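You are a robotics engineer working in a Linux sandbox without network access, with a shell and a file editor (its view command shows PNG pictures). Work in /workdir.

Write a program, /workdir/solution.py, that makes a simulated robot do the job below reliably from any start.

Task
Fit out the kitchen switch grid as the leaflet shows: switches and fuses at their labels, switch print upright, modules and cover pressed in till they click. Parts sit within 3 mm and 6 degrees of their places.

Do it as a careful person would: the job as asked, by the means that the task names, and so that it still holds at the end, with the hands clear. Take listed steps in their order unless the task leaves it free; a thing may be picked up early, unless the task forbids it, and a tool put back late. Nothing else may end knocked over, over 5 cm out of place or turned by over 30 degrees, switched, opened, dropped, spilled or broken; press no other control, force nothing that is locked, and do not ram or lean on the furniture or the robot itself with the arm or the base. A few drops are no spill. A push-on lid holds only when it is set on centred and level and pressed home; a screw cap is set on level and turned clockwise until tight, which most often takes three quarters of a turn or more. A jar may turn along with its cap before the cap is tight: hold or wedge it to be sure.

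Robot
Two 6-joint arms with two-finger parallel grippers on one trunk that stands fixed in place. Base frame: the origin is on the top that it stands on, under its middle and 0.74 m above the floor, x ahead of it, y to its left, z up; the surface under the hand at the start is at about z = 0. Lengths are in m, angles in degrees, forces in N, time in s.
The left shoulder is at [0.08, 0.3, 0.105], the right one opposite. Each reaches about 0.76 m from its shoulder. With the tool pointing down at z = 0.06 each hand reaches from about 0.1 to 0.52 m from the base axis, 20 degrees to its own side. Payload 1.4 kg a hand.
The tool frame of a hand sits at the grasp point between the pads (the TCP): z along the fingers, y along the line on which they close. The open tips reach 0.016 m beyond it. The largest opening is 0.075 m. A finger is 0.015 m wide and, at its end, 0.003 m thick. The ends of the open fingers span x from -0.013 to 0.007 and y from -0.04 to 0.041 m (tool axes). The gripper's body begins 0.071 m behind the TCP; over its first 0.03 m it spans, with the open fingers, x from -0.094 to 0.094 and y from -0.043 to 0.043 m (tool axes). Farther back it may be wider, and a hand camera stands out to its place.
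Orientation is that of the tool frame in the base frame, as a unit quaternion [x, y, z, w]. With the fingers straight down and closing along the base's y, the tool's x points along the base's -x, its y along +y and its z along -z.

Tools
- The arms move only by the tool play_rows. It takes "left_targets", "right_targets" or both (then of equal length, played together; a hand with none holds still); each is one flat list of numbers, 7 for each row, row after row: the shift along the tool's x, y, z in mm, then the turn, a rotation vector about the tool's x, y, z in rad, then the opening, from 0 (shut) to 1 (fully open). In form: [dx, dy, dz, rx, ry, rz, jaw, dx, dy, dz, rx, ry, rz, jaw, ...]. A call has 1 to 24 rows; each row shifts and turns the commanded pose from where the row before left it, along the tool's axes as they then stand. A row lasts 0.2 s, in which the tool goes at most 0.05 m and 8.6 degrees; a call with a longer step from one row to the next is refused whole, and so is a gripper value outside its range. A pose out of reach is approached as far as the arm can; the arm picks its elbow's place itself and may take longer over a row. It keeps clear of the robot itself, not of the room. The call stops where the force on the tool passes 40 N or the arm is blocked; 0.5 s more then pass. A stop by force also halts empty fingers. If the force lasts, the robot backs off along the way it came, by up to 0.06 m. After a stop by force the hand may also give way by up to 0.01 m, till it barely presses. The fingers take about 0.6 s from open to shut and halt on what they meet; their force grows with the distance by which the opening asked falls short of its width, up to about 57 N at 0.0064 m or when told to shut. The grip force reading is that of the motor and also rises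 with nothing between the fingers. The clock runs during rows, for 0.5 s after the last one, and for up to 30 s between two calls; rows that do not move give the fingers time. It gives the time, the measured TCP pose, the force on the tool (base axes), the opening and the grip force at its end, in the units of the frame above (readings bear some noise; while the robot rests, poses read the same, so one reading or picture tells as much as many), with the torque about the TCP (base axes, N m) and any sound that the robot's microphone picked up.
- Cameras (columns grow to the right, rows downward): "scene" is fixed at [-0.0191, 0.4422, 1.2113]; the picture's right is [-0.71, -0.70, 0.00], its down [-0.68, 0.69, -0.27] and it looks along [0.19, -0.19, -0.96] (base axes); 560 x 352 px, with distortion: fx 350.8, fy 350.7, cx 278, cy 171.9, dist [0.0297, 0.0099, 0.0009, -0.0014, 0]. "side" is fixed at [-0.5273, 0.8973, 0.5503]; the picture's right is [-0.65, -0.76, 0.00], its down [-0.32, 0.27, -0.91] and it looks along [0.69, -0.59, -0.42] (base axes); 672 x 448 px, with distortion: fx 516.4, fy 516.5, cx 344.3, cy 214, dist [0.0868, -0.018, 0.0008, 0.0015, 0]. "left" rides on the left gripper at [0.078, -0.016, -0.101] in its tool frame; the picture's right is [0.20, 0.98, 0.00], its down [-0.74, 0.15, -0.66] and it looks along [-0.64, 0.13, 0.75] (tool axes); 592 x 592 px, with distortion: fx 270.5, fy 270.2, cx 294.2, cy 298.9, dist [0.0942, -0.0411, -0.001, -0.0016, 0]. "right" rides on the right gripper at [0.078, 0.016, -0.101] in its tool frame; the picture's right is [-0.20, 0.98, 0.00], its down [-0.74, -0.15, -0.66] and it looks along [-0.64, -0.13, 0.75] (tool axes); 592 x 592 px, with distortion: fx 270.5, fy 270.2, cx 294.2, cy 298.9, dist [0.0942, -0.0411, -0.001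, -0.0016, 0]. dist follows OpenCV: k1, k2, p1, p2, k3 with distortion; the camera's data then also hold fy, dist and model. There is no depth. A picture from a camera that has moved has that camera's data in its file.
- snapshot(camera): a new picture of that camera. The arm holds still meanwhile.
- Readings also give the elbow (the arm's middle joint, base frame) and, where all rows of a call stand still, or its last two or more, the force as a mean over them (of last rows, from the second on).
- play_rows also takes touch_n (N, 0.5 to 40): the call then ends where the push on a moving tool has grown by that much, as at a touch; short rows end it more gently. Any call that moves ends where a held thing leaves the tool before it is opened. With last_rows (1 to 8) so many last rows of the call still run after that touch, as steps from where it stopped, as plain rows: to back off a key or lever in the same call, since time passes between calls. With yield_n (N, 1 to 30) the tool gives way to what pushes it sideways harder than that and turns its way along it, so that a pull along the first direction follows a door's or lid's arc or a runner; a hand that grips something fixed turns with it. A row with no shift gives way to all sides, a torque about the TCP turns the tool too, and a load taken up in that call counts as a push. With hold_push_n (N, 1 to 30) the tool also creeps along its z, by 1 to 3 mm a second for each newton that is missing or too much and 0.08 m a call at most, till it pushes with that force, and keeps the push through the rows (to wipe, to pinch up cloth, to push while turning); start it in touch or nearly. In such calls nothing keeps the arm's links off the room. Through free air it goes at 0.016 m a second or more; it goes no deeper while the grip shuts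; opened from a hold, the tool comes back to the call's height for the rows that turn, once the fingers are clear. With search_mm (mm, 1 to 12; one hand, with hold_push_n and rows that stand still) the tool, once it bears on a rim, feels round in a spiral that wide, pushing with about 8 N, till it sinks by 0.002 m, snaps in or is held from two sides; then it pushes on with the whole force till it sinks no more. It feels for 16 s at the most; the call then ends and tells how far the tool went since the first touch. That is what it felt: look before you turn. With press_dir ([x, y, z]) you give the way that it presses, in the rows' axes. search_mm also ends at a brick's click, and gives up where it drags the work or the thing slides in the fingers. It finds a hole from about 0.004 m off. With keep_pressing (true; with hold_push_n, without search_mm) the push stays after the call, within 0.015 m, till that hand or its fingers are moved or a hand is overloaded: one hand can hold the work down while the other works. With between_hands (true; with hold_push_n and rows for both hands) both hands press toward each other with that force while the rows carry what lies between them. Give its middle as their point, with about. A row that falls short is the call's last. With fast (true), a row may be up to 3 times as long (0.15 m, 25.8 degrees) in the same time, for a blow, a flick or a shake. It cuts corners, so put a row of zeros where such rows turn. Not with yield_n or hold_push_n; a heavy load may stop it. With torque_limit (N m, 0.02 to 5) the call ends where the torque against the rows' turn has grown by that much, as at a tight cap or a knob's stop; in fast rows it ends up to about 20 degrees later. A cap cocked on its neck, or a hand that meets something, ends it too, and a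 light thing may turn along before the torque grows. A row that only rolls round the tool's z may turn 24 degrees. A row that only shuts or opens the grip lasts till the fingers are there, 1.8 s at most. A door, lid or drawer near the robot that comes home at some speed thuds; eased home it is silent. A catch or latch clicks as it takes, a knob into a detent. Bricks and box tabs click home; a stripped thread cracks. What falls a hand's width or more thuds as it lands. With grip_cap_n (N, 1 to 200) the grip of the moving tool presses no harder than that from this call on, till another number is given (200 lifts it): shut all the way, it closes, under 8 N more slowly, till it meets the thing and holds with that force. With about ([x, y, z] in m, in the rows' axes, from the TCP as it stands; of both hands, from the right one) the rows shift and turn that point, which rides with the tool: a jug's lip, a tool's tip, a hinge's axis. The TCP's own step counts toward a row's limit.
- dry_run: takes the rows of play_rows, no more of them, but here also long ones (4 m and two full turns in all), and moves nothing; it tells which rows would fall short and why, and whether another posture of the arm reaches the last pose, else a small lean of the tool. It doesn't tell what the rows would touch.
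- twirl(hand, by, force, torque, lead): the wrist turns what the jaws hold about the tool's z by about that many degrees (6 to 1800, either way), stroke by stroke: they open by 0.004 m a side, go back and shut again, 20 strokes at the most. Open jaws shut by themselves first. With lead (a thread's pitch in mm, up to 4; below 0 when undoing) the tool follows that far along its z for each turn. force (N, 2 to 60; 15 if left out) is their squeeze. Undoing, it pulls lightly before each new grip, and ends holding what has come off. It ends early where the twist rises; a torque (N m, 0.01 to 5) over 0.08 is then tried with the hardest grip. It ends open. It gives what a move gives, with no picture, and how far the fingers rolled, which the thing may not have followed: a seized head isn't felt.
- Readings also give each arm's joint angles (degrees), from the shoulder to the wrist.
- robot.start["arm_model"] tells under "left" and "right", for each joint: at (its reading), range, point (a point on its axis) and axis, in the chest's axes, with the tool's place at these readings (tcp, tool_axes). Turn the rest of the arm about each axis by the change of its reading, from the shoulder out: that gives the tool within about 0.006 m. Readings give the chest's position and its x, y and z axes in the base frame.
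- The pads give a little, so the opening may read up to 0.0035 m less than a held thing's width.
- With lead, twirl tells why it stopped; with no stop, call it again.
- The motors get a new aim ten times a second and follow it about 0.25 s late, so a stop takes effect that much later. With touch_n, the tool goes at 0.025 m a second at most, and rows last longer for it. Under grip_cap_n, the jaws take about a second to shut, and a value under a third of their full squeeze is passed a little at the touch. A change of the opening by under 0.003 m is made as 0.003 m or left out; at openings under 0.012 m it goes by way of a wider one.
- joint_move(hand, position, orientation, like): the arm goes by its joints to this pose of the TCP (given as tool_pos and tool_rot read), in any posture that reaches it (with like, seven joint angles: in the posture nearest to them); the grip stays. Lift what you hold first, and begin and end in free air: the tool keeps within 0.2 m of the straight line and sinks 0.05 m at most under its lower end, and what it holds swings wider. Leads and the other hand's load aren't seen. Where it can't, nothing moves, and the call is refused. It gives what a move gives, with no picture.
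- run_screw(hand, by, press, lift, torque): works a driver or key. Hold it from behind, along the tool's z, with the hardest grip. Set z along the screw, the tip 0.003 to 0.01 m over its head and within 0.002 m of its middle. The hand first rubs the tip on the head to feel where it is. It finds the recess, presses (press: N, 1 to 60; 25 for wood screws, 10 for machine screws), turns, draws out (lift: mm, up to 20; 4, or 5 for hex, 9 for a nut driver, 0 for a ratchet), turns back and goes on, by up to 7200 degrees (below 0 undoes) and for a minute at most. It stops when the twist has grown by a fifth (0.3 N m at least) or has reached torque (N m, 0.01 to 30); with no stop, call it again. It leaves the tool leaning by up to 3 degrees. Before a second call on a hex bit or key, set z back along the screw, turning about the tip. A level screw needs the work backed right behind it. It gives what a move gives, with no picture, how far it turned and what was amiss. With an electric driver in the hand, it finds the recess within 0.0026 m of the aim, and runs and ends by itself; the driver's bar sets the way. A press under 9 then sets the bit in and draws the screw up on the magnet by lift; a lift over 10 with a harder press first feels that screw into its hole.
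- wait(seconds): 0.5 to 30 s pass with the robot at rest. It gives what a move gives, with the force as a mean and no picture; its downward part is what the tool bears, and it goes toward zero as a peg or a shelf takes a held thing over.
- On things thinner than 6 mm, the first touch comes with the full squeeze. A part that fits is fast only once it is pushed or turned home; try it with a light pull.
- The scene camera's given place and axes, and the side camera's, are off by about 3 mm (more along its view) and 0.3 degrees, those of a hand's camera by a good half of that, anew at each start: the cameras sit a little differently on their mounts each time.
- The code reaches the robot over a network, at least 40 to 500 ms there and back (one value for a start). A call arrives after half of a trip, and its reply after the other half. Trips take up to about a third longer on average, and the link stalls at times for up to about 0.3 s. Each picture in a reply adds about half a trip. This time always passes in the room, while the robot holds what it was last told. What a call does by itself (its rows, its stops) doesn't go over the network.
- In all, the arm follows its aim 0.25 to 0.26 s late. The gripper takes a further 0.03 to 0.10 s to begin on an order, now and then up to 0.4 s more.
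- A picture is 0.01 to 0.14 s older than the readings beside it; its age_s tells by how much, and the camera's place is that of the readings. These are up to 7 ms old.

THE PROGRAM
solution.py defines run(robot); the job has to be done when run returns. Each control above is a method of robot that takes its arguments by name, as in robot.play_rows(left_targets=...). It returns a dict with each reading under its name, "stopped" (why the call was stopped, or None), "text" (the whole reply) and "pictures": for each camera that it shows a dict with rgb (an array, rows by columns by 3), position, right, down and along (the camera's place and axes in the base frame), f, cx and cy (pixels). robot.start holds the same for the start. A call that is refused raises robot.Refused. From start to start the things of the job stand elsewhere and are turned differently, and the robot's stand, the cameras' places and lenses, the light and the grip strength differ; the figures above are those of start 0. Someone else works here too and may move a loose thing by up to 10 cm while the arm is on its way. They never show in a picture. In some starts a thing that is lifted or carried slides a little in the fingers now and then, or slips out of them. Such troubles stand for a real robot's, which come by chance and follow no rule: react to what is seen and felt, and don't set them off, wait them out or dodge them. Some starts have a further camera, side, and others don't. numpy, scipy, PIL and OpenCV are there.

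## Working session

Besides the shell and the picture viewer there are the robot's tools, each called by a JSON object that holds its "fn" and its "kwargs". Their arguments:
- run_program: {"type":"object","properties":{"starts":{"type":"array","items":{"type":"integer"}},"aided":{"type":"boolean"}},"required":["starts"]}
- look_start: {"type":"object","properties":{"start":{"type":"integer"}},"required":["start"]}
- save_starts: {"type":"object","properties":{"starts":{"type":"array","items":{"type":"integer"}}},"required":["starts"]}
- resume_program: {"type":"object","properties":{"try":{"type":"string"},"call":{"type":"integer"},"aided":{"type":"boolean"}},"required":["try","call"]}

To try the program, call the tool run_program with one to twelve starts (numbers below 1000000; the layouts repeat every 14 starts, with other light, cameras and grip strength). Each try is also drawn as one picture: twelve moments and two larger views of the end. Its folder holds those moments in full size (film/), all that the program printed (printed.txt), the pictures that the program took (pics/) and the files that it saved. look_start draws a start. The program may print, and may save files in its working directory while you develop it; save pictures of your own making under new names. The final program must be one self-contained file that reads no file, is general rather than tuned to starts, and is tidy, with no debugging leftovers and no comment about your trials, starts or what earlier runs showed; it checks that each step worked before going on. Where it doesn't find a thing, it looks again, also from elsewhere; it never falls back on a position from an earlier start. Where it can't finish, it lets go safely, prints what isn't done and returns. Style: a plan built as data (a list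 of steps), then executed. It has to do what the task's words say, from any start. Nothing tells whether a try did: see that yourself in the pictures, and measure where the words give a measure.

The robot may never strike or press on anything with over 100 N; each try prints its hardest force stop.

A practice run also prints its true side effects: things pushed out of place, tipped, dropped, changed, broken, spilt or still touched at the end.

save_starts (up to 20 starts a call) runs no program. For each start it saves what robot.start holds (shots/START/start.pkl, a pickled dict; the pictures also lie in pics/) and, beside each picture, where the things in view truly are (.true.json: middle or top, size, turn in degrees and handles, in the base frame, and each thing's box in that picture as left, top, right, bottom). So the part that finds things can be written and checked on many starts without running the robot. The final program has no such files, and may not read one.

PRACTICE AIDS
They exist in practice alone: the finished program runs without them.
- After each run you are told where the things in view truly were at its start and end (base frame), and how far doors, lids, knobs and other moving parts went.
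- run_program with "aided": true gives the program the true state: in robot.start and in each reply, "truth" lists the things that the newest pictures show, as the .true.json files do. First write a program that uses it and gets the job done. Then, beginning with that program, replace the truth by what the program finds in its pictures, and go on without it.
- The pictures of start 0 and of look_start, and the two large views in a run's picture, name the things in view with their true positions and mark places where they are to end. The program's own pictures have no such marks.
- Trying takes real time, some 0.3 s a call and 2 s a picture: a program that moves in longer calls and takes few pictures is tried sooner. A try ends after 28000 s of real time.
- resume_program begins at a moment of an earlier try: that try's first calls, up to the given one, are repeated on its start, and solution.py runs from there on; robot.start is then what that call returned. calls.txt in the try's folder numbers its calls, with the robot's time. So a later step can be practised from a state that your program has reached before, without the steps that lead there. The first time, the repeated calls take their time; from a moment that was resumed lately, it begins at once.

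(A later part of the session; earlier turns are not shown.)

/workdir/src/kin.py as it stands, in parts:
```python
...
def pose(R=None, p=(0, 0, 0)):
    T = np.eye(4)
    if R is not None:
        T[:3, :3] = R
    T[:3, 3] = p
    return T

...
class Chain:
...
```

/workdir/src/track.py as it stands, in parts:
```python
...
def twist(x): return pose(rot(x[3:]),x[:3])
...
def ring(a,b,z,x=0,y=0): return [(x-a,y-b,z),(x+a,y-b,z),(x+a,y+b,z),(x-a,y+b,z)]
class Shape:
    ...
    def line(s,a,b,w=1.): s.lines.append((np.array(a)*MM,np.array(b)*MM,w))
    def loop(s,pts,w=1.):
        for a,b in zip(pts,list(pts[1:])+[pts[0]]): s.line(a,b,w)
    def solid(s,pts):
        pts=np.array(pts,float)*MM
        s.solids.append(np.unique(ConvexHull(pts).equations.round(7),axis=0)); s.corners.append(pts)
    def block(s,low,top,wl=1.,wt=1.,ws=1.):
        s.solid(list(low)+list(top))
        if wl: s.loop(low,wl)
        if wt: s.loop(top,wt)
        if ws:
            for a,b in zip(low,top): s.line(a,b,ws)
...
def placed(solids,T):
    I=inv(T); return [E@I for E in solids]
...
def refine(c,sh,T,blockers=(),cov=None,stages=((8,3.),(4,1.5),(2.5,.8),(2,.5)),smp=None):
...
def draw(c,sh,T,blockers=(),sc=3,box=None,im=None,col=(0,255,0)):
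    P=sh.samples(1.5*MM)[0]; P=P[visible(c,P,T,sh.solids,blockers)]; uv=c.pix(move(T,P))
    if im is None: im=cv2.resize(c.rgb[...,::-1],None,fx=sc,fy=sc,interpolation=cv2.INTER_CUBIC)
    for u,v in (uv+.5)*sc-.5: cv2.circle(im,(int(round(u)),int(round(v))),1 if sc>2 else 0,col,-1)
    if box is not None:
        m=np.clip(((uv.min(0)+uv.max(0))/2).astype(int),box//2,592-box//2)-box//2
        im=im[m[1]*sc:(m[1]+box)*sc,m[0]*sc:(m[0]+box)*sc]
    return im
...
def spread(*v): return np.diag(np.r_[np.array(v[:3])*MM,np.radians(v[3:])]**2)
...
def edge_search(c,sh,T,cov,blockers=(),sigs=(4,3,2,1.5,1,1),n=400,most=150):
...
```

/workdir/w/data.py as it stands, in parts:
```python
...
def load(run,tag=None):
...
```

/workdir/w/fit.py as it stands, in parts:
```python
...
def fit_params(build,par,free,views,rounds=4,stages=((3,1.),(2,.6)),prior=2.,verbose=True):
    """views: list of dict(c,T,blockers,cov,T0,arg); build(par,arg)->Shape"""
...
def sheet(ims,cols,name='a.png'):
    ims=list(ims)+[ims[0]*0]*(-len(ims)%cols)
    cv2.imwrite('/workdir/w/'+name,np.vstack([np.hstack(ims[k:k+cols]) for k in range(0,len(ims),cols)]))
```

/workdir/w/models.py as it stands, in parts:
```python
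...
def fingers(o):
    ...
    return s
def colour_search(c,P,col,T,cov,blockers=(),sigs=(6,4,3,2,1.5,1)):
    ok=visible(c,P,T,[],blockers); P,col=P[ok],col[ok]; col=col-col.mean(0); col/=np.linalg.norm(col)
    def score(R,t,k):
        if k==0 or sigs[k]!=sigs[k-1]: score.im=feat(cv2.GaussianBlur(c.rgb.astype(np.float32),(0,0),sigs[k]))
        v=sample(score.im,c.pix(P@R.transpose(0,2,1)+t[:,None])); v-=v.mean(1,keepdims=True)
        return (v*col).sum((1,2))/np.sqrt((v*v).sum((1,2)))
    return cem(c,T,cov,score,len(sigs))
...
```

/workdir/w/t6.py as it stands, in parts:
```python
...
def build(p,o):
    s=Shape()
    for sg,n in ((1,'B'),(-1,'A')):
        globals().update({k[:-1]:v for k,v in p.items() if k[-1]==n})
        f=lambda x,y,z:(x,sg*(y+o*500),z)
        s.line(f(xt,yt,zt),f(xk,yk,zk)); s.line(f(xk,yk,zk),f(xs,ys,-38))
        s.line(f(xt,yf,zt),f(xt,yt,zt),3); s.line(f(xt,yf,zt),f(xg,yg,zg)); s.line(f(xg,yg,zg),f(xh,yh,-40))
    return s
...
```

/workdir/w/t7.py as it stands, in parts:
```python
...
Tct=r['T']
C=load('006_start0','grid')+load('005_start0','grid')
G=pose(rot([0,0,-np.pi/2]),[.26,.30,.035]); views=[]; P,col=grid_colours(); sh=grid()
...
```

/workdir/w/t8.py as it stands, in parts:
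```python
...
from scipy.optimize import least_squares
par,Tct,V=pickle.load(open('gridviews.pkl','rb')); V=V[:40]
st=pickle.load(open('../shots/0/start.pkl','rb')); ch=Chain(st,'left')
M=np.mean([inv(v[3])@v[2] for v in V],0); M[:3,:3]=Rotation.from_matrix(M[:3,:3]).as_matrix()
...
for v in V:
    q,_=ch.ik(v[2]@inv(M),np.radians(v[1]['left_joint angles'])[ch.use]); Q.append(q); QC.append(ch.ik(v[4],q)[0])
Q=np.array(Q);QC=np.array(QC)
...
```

```bash
cd /workdir/w; cat >> models.py <<'EOF'
MOD=dict(bx=10.5,by=19,zb=20,fx=12.5,fy=23,zf=23,hx=12,hy=17,zh=32.5,hc=1.2,zt=34,rx=9.5,ry=14,z0=35,z1=38.5,px=5.5,py=12.5,pc=1,pd=1.5)
def module(p=MOD,kind='switch'):
    globals().update(p); s=Shape()
    s.block(ring(bx,by,0),ring(bx,by,zb),wt=0); s.block(ring(fx,fy,zb),ring(fx,fy,zf))
    if kind=='switch':
        s.block(ring(hx,hy,zf),ring(hx,hy,zh),wl=.2,wt=.6); s.block(ring(hx,hy,zh),ring(hx-hc,hy-hc,zt),wl=0,wt=.6,ws=0)
        s.block(ring(rx,ry,zt),[(-rx,-ry,z0),(rx,-ry,z0),(rx,ry,z1),(-rx,ry,z1)],wl=.2)
    else:
        s.loop(ring(hx,hy,zf),.2); s.loop(ring(hx,hy,zt))
        for a,b in zip(ring(hx,hy,zf),ring(hx,hy,zt)): s.line(a,b)
        s.solid(ring(hx,hy,zf)+ring(hx,hy,zt-pd))
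        for sg in (1,-1):
            s.solid(ring((hx-px-pc)/2,hy,zt,sg*(hx+px+pc)/2)+ring((hx-px)/2,hy,zt-pd,sg*(hx+px)/2))
            s.solid(ring(hx,(hy-py-pc)/2,zt,0,sg*(hy+py+pc)/2)+ring(hx,(hy-py)/2,zt-pd,0,sg*(hy+py)/2))
        s.loop(ring(px,py,zt-pd)); s.loop(ring(px+pc,py+pc,zt),.5)
    return s
CAR=dict(cx=8,cy=15.5,cz=20,ct=30,cc=.7,tx=5,ty=12)
def carrier(p=CAR,arg=None):
    globals().update(p); s=Shape()
    s.block(ring(tx,ty,0),ring(tx,ty,cz),wt=0); s.block(ring(cx,cy,cz),ring(cx,cy,ct-cc),wt=0); s.block(ring(cx,cy,ct-cc),ring(cx-cc/2,cy-cc/2,ct-cc/2),wl=0,ws=0)
    return s
PLATE=dict(ox=100,oy=71,t=4,wx=78,wy=18,wc=34)
def plate(p=PLATE,arg=None):
    globals().update(p); s=Shape()
    def bar(x0,x1,y0,y1): s.solid([(x,y,z) for x in (x0,x1) for y in (y0,y1) for z in (0,t)])
    bar(-ox,ox,-oy,-wc-wy); bar(-ox,ox,wy-wc,wc-wy); bar(-ox,ox,wc+wy,oy); bar(-ox,-wx,-oy,oy); bar(wx,ox,-oy,oy)
    for a,b,y in ((ox,oy,0),(wx,wy,wc),(wx,wy,-wc)): s.loop(ring(a,b,t,0,y)); s.loop(ring(a,b,0,0,y),.7)
    return s
EOF
cat > t9.py <<'EOF'
from models import *
_,Tct,V=pickle.load(open('gridviews.pkl','rb'))
st=pickle.load(open('../shots/0/start.pkl','rb')); ch=Chain(st,'left')
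M=np.mean([inv(v[3])@v[2] for v in V],0); M[:3,:3]=Rotation.from_matrix(M[:3,:3]).as_matrix()
off=np.radians([0,-0.42,-0.43,-1.3,-1.97,0.6])
def true(c):
    q,_=ch.ik(c.T@inv(M),np.radians(c.last['left_joint angles'])[ch.use]); return ch.fk(q+off)@twist(np.r_[0,0,-.0004,np.radians([.09,.22,0])])@inv(Tct)
def go(tag,build,par,arg,W,free,sp,box,cs=None):
    views=[]
    for c in cs or load('005_start0',tag):
        Tc=true(c); T0=inv(Tc)@W; bl=placed(fingers(c.opening).solids,Tct); sh=build(par,arg)
        T,s=edge_search(c,sh,T0,sp,bl,n=1000); r=refine(c,sh,T,bl,sp,stages=((4,1.5),(2.5,.8)))
        views.append(dict(c=c,T=r['T'],blockers=bl,arg=arg,Tc=Tc,step=2*MM,cov=spread(2,2,2,2,2,2)))
    fit_params(build,par,free,views,4,((5,2),(3,1)),1,False); fit_params(build,par,free,views,6,prior=1,verbose=False)
    for v in views: E=v['Tc']@v['T']; print(v['c'].name,E[:3,3]*1000,np.degrees(Rotation.from_matrix(E[:3,:3]).as_euler('xyz')).round(1),round(v['r']['score'],2))
    return [cv2.resize(draw(v['c'],build(par,arg),v['T'],v['blockers'],sc=3,box=box),(440,440),interpolation=cv2.INTER_AREA) for v in views]
if __name__=='__main__':
    W=lambda x,y,z,a:pose(rot([0,0,np.radians(a)]),[x,y,z])
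    ims=go('switch',module,dict(MOD),'switch',W(.239,.651,.003,-51),'bx by zb fx zf hx hy zh hc zt rx ry z0 z1'.split(),spread(3,3,2,1,1,2),220)
    ims+=go('fm',module,dict(MOD),'fm',W(.226,-.008,.003,-80),'bx by zb fx zf hx hy zt px py pc pd'.split(),spread(6,6,2,1,1,15),220)[:4]
    sheet(ims,4)
EOF
python3 t9.py
```

```text
bx=10.68±0.10, by=19.06±0.12, zb=19.42±0.19, fx=12.37±0.08, zf=22.23±0.20, hx=11.97±0.08, hy=17.16±0.08, zh=31.94±0.25, hc=1.39±0.09, zt=33.46±0.24, rx=9.62±0.08, ry=14.19±0.10, z0=35.02±0.25, z1=37.91±0.24
bx=10.58±0.06, by=19.17±0.07, zb=18.78±0.12, fx=12.43±0.05, zf=21.49±0.12, hx=11.92±0.05, hy=17.15±0.05, zh=31.21±0.16, hc=1.35±0.06, zt=32.73±0.15, rx=9.59±0.05, ry=14.16±0.06, z0=34.24±0.16, z1=37.26±0.15
068_left [250.279 649.09    7.043] [ -0.3   1.  -52.2] 0.67
073_left [249.82 651.99   6.57] [  0.5   1.2 -51.8] 0.59
077_left [249.52  651.435   7.037] [  0.    1.1 -51.9] 0.52
082_left [250.005 650.482   6.147] [  1.1   1.  -52. ] 0.63
087_left [250.29  650.964   6.2  ] [  0.2   1.6 -51.9] 0.6
092_left [250.985 650.607   6.834] [  0.4   0.9 -51.7] 0.5
097_left [250.538 651.753   6.272] [  0.5   1.3 -52. ] 0.57
101_left [249.906 650.958   6.189] [  0.4   0.8 -51.9] 0.55
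bx=10.55±0.13, by=18.74±0.15, zb=19.75±0.26, fx=12.36±0.09, zf=22.78±0.27, hx=11.87±0.10, hy=17.09±0.10, zt=33.81±0.29, px=5.34±0.10, py=13.11±0.17, pc=1.13±0.14, pd=1.13±0.14
bx=10.70±0.09, by=18.69±0.09, zb=19.03±0.17, fx=12.46±0.06, zf=21.99±0.18, hx=11.86±0.06, hy=16.94±0.07, zt=33.01±0.19, px=5.32±0.06, py=13.73±0.09, pc=1.24±0.09, pd=1.18±0.08
144_left [228.871 -13.961   9.628] [ -0.7  -1.3 -75.3] 0.7
148_left [230.503 -12.986   9.203] [ -0.7  -0.4 -75.2] 0.63
153_left [230.128 -15.205   8.74 ] [ -0.1  -1.9 -75. ] 0.63
157_left [230.068 -14.864   8.376] [  0.2  -1.1 -75.2] 0.61
162_left [231.626 -13.128   8.454] [ -0.4  -1.  -75.3] 0.58
```

View /workdir/w/a.png

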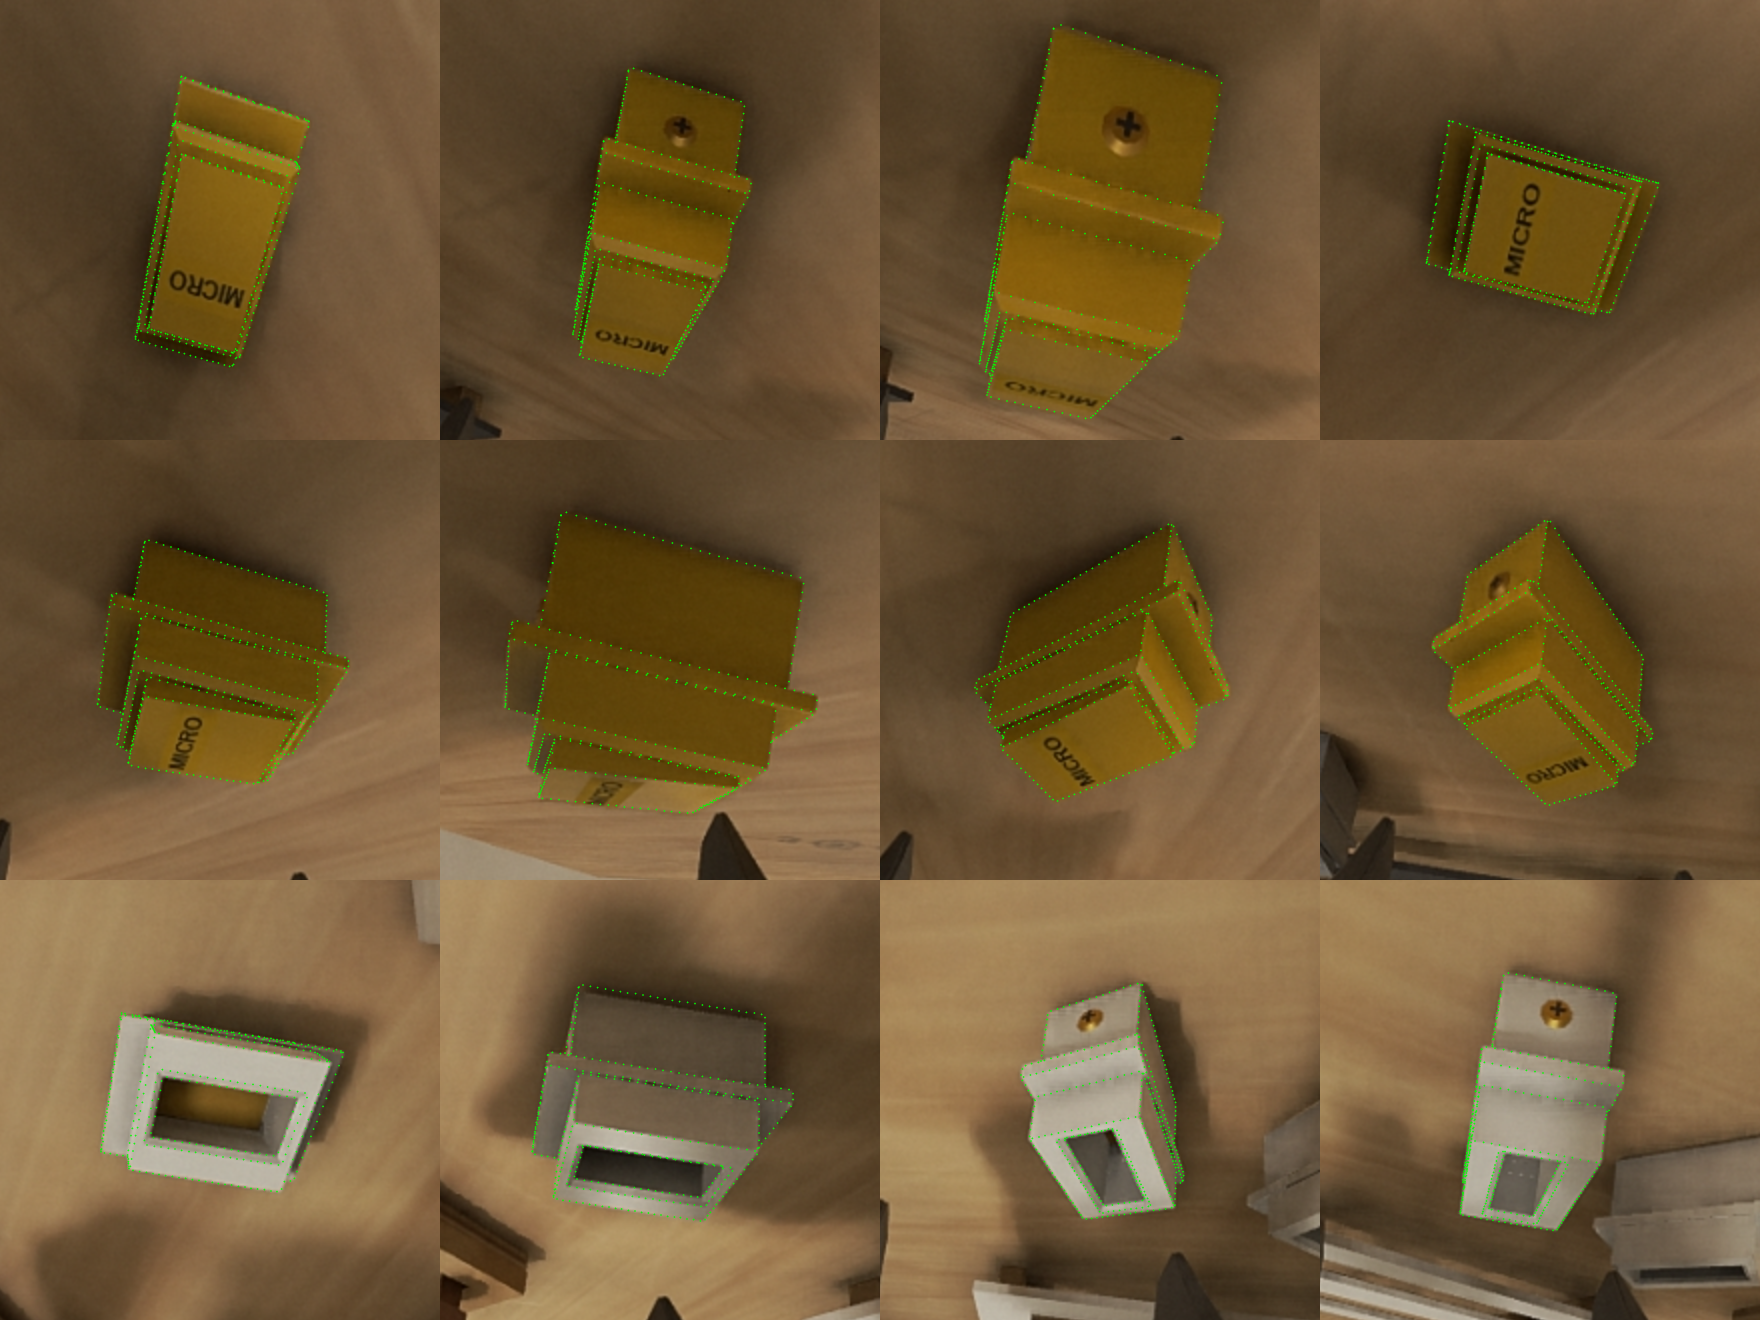

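```bash
cd /workdir && ls . src w runs && wc -l src/*.py w/*.py && cat src/kin.py src/cam.py src/track.py
```

```text
.:
pics
runs
shots
solution.py
src
start0
w

runs:
002_start3
003_start0
004_start0
005_start0
006_start0

src:
__pycache__
cam.py
dev.py
kin.py
track.py

w:
G044.npy
a.png
b.png
data.py
fit.py
gridviews.pkl
idx.py
m0.png
m1.png
m2.png
models.py
show.py
t1.py
t2.py
t3.py
t4.py
t5.py
t6.py
t7.py
t8.py
t9.py
   21 src/cam.py
   41 src/dev.py
   61 src/kin.py
  122 src/track.py
   19 w/data.py
   32 w/fit.py
    4 w/idx.py
   94 w/models.py
   18 w/show.py
   17 w/t1.py
   13 w/t2.py
    9 w/t3.py
   12 w/t4.py
   26 w/t5.py
   32 w/t6.py
   23 w/t7.py
   38 w/t8.py
   21 w/t9.py
  603 total
import numpy as np
from scipy.spatial.transform import Rotation

def skew(v):
    return np.array([[0, -v[2], v[1]], [v[2], 0, -v[0]], [-v[1], v[0], 0.0]])

def rot(v):
    v = np.asarray(v, float)
    a = np.sqrt(v @ v)
    if a < 1e-12:
        return np.eye(3)
    k = skew(v / a)
    return np.eye(3) + np.sin(a) * k + (1 - np.cos(a)) * k @ k

def rotvec(R):
    return Rotation.from_matrix(R).as_rotvec()

def pose(R=None, p=(0, 0, 0)):
    T = np.eye(4)
    if R is not None:
        T[:3, :3] = R
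    T[:3, 3] = p
    return T

def inv(T):
    return pose(T[:3, :3].T, -T[:3, :3].T @ T[:3, 3])

class Chain:
    def __init__(self, start, hand):
        m = start["arm_model"][hand]
        use = [i for i, a in enumerate(m["axis"]) if any(a)]
        C, c = np.array(start["chest axes"]).T, np.array(start["chest position"])
        self.use = use
        self.q0 = np.radians(m["at"])[use]
        self.lo, self.hi = np.radians(m["range"])[use].T
        self.axis = np.array(m["axis"])[use] @ C.T
        self.axis /= np.linalg.norm(self.axis, axis=1)[:, None]
        self.point = np.array(m["point"])[use] @ C.T + c
        self.T0 = pose(Rotation.from_matrix(C @ np.array(m["tool_axes"]).T).as_matrix(), C @ m["tcp"] + c)
    def fk(self, q, full=False):
        T = np.eye(4); A=[]; P=[]
        for a, p, d in zip(self.axis, self.point, q - self.q0):
            A.append(T[:3,:3]@a); P.append(T[:3,:3]@p+T[:3,3])
            R = rot(a * d)
            T = T @ pose(R, p - R @ p)
        T = T @ self.T0
        if not full: return T
        A=np.array(A);P=np.array(P)
        J=np.vstack([np.cross(A,T[:3,3]-P).T,A.T])
        return T,J,A,P
    def ik(self, T, q, it=40):
        q=np.array(q,float)
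        for _ in range(it):
            F,J,_,_=self.fk(q,True)
            e=np.r_[T[:3,3]-F[:3,3],rotvec(T[:3,:3]@F[:3,:3].T)]
            if np.abs(e).max()<1e-7: break
            W=np.r_[1,1,1,.2,.2,.2]
            Jw=J*W[:,None]
            d=np.linalg.solve(Jw.T@Jw+1e-6*np.eye(6),Jw.T@(e*W))
            q+=d*min(1,.4/np.abs(d).max())
        return q,np.abs(e).max()
import cv2, numpy as np
from kin import *
class Cam:
    def __init__(s,p,T=None):
        s.rgb=p['rgb']; s.K=np.array([[p['f'],0,p['cx']],[0,p.get('fy',p['f']),p['cy']],[0,0,1.]]); s.dist=np.array(p.get('dist',[0]*5),float)
        s.T=pose(Rotation.from_matrix(np.array([p['right'],p['down'],p['along']]).T).as_matrix(),p['position']) if T is None else T
    def pix(s,X):
        x,y=X[...,0]/X[...,2],X[...,1]/X[...,2]; k1,k2,p1,p2,k3=s.dist
        r2=x*x+y*y; g=1+r2*(k1+r2*(k2+r2*k3))
        return np.stack([s.K[0,0]*(x*g+2*p1*x*y+p2*(r2+2*x*x))+s.K[0,2],s.K[1,1]*(y*g+p1*(r2+2*y*y)+2*p2*x*y)+s.K[1,2]],-1)
    def project(s,P): return s.pix((np.asarray(P,float)-s.T[:3,3])@s.T[:3,:3])
    def rays(s,uv):
        n=cv2.undistortPointsIter(np.asarray(uv,float).reshape(-1,1,2),s.K,s.dist,None,None,(3,30,1e-8)).reshape(-1,2)
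        return np.c_[n,np.ones(len(n))]@s.T[:3,:3].T
    def on_plane(s,uv,z):
        d=s.rays(uv); return s.T[:3,3]+d*((z-s.T[2,3])/d[:,2])[:,None]
def tri(obs):
    A=np.zeros((3,3));b=np.zeros(3)
    for c,uv in obs:
        d=c.rays(uv)[0]; d/=np.linalg.norm(d); M=np.eye(3)-np.outer(d,d); A+=M; b+=M@c.T[:3,3]
    return np.linalg.solve(A,b)
from cam import *
from scipy.spatial import ConvexHull
MM=1e-3
def move(T,P): return np.asarray(P,float)@T[:3,:3].T+T[:3,3]
def twist(x): return pose(rot(x[3:]),x[:3])
def untwist(T): return np.r_[T[:3,3],rotvec(T[:3,:3])]
def ring(a,b,z,x=0,y=0): return [(x-a,y-b,z),(x+a,y-b,z),(x+a,y+b,z),(x-a,y+b,z)]
class Shape:
    def __init__(s): s.solids=[]; s.lines=[]; s.corners=[]
    def line(s,a,b,w=1.): s.lines.append((np.array(a)*MM,np.array(b)*MM,w))
    def loop(s,pts,w=1.):
        for a,b in zip(pts,list(pts[1:])+[pts[0]]): s.line(a,b,w)
    def solid(s,pts):
        pts=np.array(pts,float)*MM
        s.solids.append(np.unique(ConvexHull(pts).equations.round(7),axis=0)); s.corners.append(pts)
    def block(s,low,top,wl=1.,wt=1.,ws=1.):
        s.solid(list(low)+list(top))
        if wl: s.loop(low,wl)
        if wt: s.loop(top,wt)
        if ws:
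            for a,b in zip(low,top): s.line(a,b,ws)
    def samples(s,step=3*MM,counts=None):
        P=[];D=[];W=[];I=[]
        for k,(a,b,w) in enumerate(s.lines):
            L=np.linalg.norm(b-a); n=max(1,int(round(L/step))) if counts is None else counts[k]
            P.append(a+np.outer((np.arange(n)+.5)/n,b-a)); D.append(np.tile((b-a)/n,(n,1))); W+=[w]*n; I+=[k]*n
        return np.vstack(P),np.vstack(D),np.array(W),np.array(I)
def hidden(P,eye,solids,grow=-.15*MM):
    out=np.zeros(len(P),bool)
    for E in solids:
        a=P@E[:,:3].T+E[:,3]-grow; b=E[:,:3]@eye+E[:,3]-grow
        with np.errstate(divide='ignore',invalid='ignore'): t=a/(a-b)
        enter=np.where((a>0)&(b<=0),t,0).max(1); leave=np.where((a<=0)&(b>0),t,1).min(1)
        out|=(enter<leave)&~((a>0)&(b>0)).any(1)
    return out
def placed(solids,T):
    I=inv(T); return [E@I for E in solids]
def sample(img,uv):
    sh=uv.shape[:-1]; uv=uv.reshape(-1,2).astype(np.float32); n=len(uv); m=-n%1024
    uv=np.vstack([uv,np.zeros((m,2),np.float32)]).reshape(-1,1024,2)
    o=cv2.remap(img,uv,None,cv2.INTER_LINEAR,borderMode=cv2.BORDER_REPLICATE)
    return o.reshape((n+m,)+img.shape[2:])[:n].reshape(sh+img.shape[2:])
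def prep(c):
    if not hasattr(c,'img'): c.img=cv2.GaussianBlur(c.rgb.astype(np.float32),(0,0),.6)
def peaks(c,uv,tan,reach,k=4):
    prep(c)
    L=np.linalg.norm(tan,axis=1); t=tan/L[:,None]; n=np.c_[-t[:,1],t[:,0]]
    s=np.arange(-reach-1,reach+1.01,.5); u=np.linspace(-.4,.4,5)
    pts=uv[:,None,None]+s[None,:,None,None]*n[:,None,None]+u[None,None,:,None]*tan[:,None,None]
    prof=sample(c.img,pts).mean(2)
    g=np.linalg.norm(prof[:,2:]-prof[:,:-2],axis=2)/np.sqrt(3); lum=prof[:,1:-1].mean(2)
    a,b,d=g[:,:-2],g[:,1:-1],g[:,2:]
    st=np.where((b>a)&(b>=d),np.maximum(b-.8,0)/(1.5+.03*lum[:,1:-1]),0)
    pos=s[2:-2]+.25*(a-d)/np.minimum(a-2*b+d,-1e-6)
    o=np.argsort(-st,axis=1)[:,:k]
    st=np.take_along_axis(st,o,1); pos=np.where(st>0,np.take_along_axis(pos,o,1),0)
    return n,pos,st/(1+st)
def visible(c,P,T,solids,blockers):
    "T: shape in camera; blockers: solids in the camera frame"
    X=move(T,P); ok=X[:,2]>.02
    ok&=(np.abs(X[:,:2])<1.3*X[:,2:]).all(1)
    uv=c.pix(np.where(ok[:,None],X,[0,0,1.])); h,w=c.rgb.shape[:2]
    ok&=(uv>3).all(1)&(uv[:,0]<w-4)&(uv[:,1]<h-4)
    ok[ok]=~hidden(P[ok],inv(T)[:3,3],solids)
    ok[ok]=~hidden(X[ok],np.zeros(3),blockers,1.*MM)
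    return ok
def refine(c,sh,T,blockers=(),cov=None,stages=((8,3.),(4,1.5),(2.5,.8),(2,.5)),smp=None):
    P0,D0,W0,I0=smp or sh.samples(); T0=T
    Li=np.linalg.inv(cov) if cov is not None else np.eye(6)*1e-3
    for reach,sig in stages:
        ok=visible(c,P0,T,sh.solids,blockers); P,D,W=P0[ok],D0[ok],W0[ok]
        uv=c.pix(move(T,P)); tan=c.pix(move(T,P+D/2))-c.pix(move(T,P-D/2))
        n,pos,st=peaks(c,uv,tan,reach); W=W*np.minimum(1,np.linalg.norm(tan,axis=1)/5)
        e=1e-5; J=np.stack([((c.pix(move(T@twist(np.eye(6)[k]*e),P))-uv)*n).sum(1)/e for k in range(6)],1)
        x=np.zeros(6); x0=untwist(inv(T0)@T)
        for _ in range(6):
            r=pos-(J@x)[:,None]; p=st*np.exp(-.5*(r/sig)**2); p=p/(p.sum(1,keepdims=True)+.15)
            w=p.sum(1)*W/(4*sig*sig); m=(p*pos).sum(1)/(p.sum(1)+1e-9)
            H=J.T@(J*w[:,None])
            x=np.linalg.solve(H+Li,J.T@(w*m)-Li@x0)
        T=T@twist(x)
    sc=((st*np.exp(-.5*(r/.7)**2)).max(1)*W).sum()/W.sum()
    return dict(T=T,H=H,score=sc,ok=ok,n=n,target=uv+n*m[:,None],w=w,res=m-J@x,ids=I0[ok])
def draw(c,sh,T,blockers=(),sc=3,box=None,im=None,col=(0,255,0)):
    P=sh.samples(1.5*MM)[0]; P=P[visible(c,P,T,sh.solids,blockers)]; uv=c.pix(move(T,P))
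    if im is None: im=cv2.resize(c.rgb[...,::-1],None,fx=sc,fy=sc,interpolation=cv2.INTER_CUBIC)
    for u,v in (uv+.5)*sc-.5: cv2.circle(im,(int(round(u)),int(round(v))),1 if sc>2 else 0,col,-1)
    if box is not None:
        m=np.clip(((uv.min(0)+uv.max(0))/2).astype(int),box//2,592-box//2)-box//2
        im=im[m[1]*sc:(m[1]+box)*sc,m[0]*sc:(m[0]+box)*sc]
    return im
def cem(c,T,cov,score,rounds=6,n=600,seed=0):
    "score(list of camera-frame rotations, translations, round)"
    rng=np.random.default_rng(seed); mu=np.zeros(6); C=cov
    for k in range(rounds):
        x=rng.multivariate_normal(mu,C,n*(3 if k==0 else 1),method='eigh'); x[0]=mu
        R=T[:3,:3]@Rotation.from_rotvec(x[:,3:]).as_matrix(); t=x[:,:3]@T[:3,:3].T+T[:3,3]
        s=score(R,t,k); o=np.argsort(-s)[:n//20]; 
        mu=x[o[:10]].mean(0); C=.25*C+np.cov(x[o].T)*.8
    return T@twist(mu),s[o[0]]
def adjoint(T):
    R,p=T[:3,:3],T[:3,3]; return np.block([[R,skew(p)@R],[np.zeros((3,3)),R]])
def spread(*v): return np.diag(np.r_[np.array(v[:3])*MM,np.radians(v[3:])]**2)
def grads(c,sig):
    if not hasattr(c,'gr'): c.gr={}
    if sig not in c.gr:
        b=cv2.GaussianBlur(c.rgb.astype(np.float32),(0,0),sig)
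        k=(sig/8/(4+.05*b.mean(2,keepdims=True))).astype(np.float32)
        gx=cv2.Sobel(b,-1,1,0)*k; gy=cv2.Sobel(b,-1,0,1)*k
        S=np.stack([(gx*gx).sum(2),(gx*gy).sum(2),(gy*gy).sum(2)],-1)
        tr=S[...,0]+S[...,2]
        c.gr[sig]=S/(tr+.5)[...,None]
    return c.gr[sig]
def edge_search(c,sh,T,cov,blockers=(),sigs=(4,3,2,1.5,1,1),n=400,most=150):
    P,D,W,_=sh.samples(); ok=np.flatnonzero(visible(c,P,T,sh.solids,blockers))
    ok=ok[np.linspace(0,len(ok)-1,min(most,len(ok))).astype(int)]; P,D,W=P[ok],D[ok],W[ok]
    def score(R,t,k):
        X=P@R.transpose(0,2,1)+t[:,None]; uv=c.pix(X); d=c.pix(X+D@R.transpose(0,2,1))-uv
        d/=np.linalg.norm(d,axis=-1,keepdims=True); S=sample(grads(c,sigs[k]),uv)
        al=S[...,0]*d[...,0]**2+2*S[...,1]*d[...,0]*d[...,1]+S[...,2]*d[...,1]**2
        return (S[...,0]+S[...,2]-2*al)@W/W.sum()
    return cem(c,T,cov,score,len(sigs),n)
```

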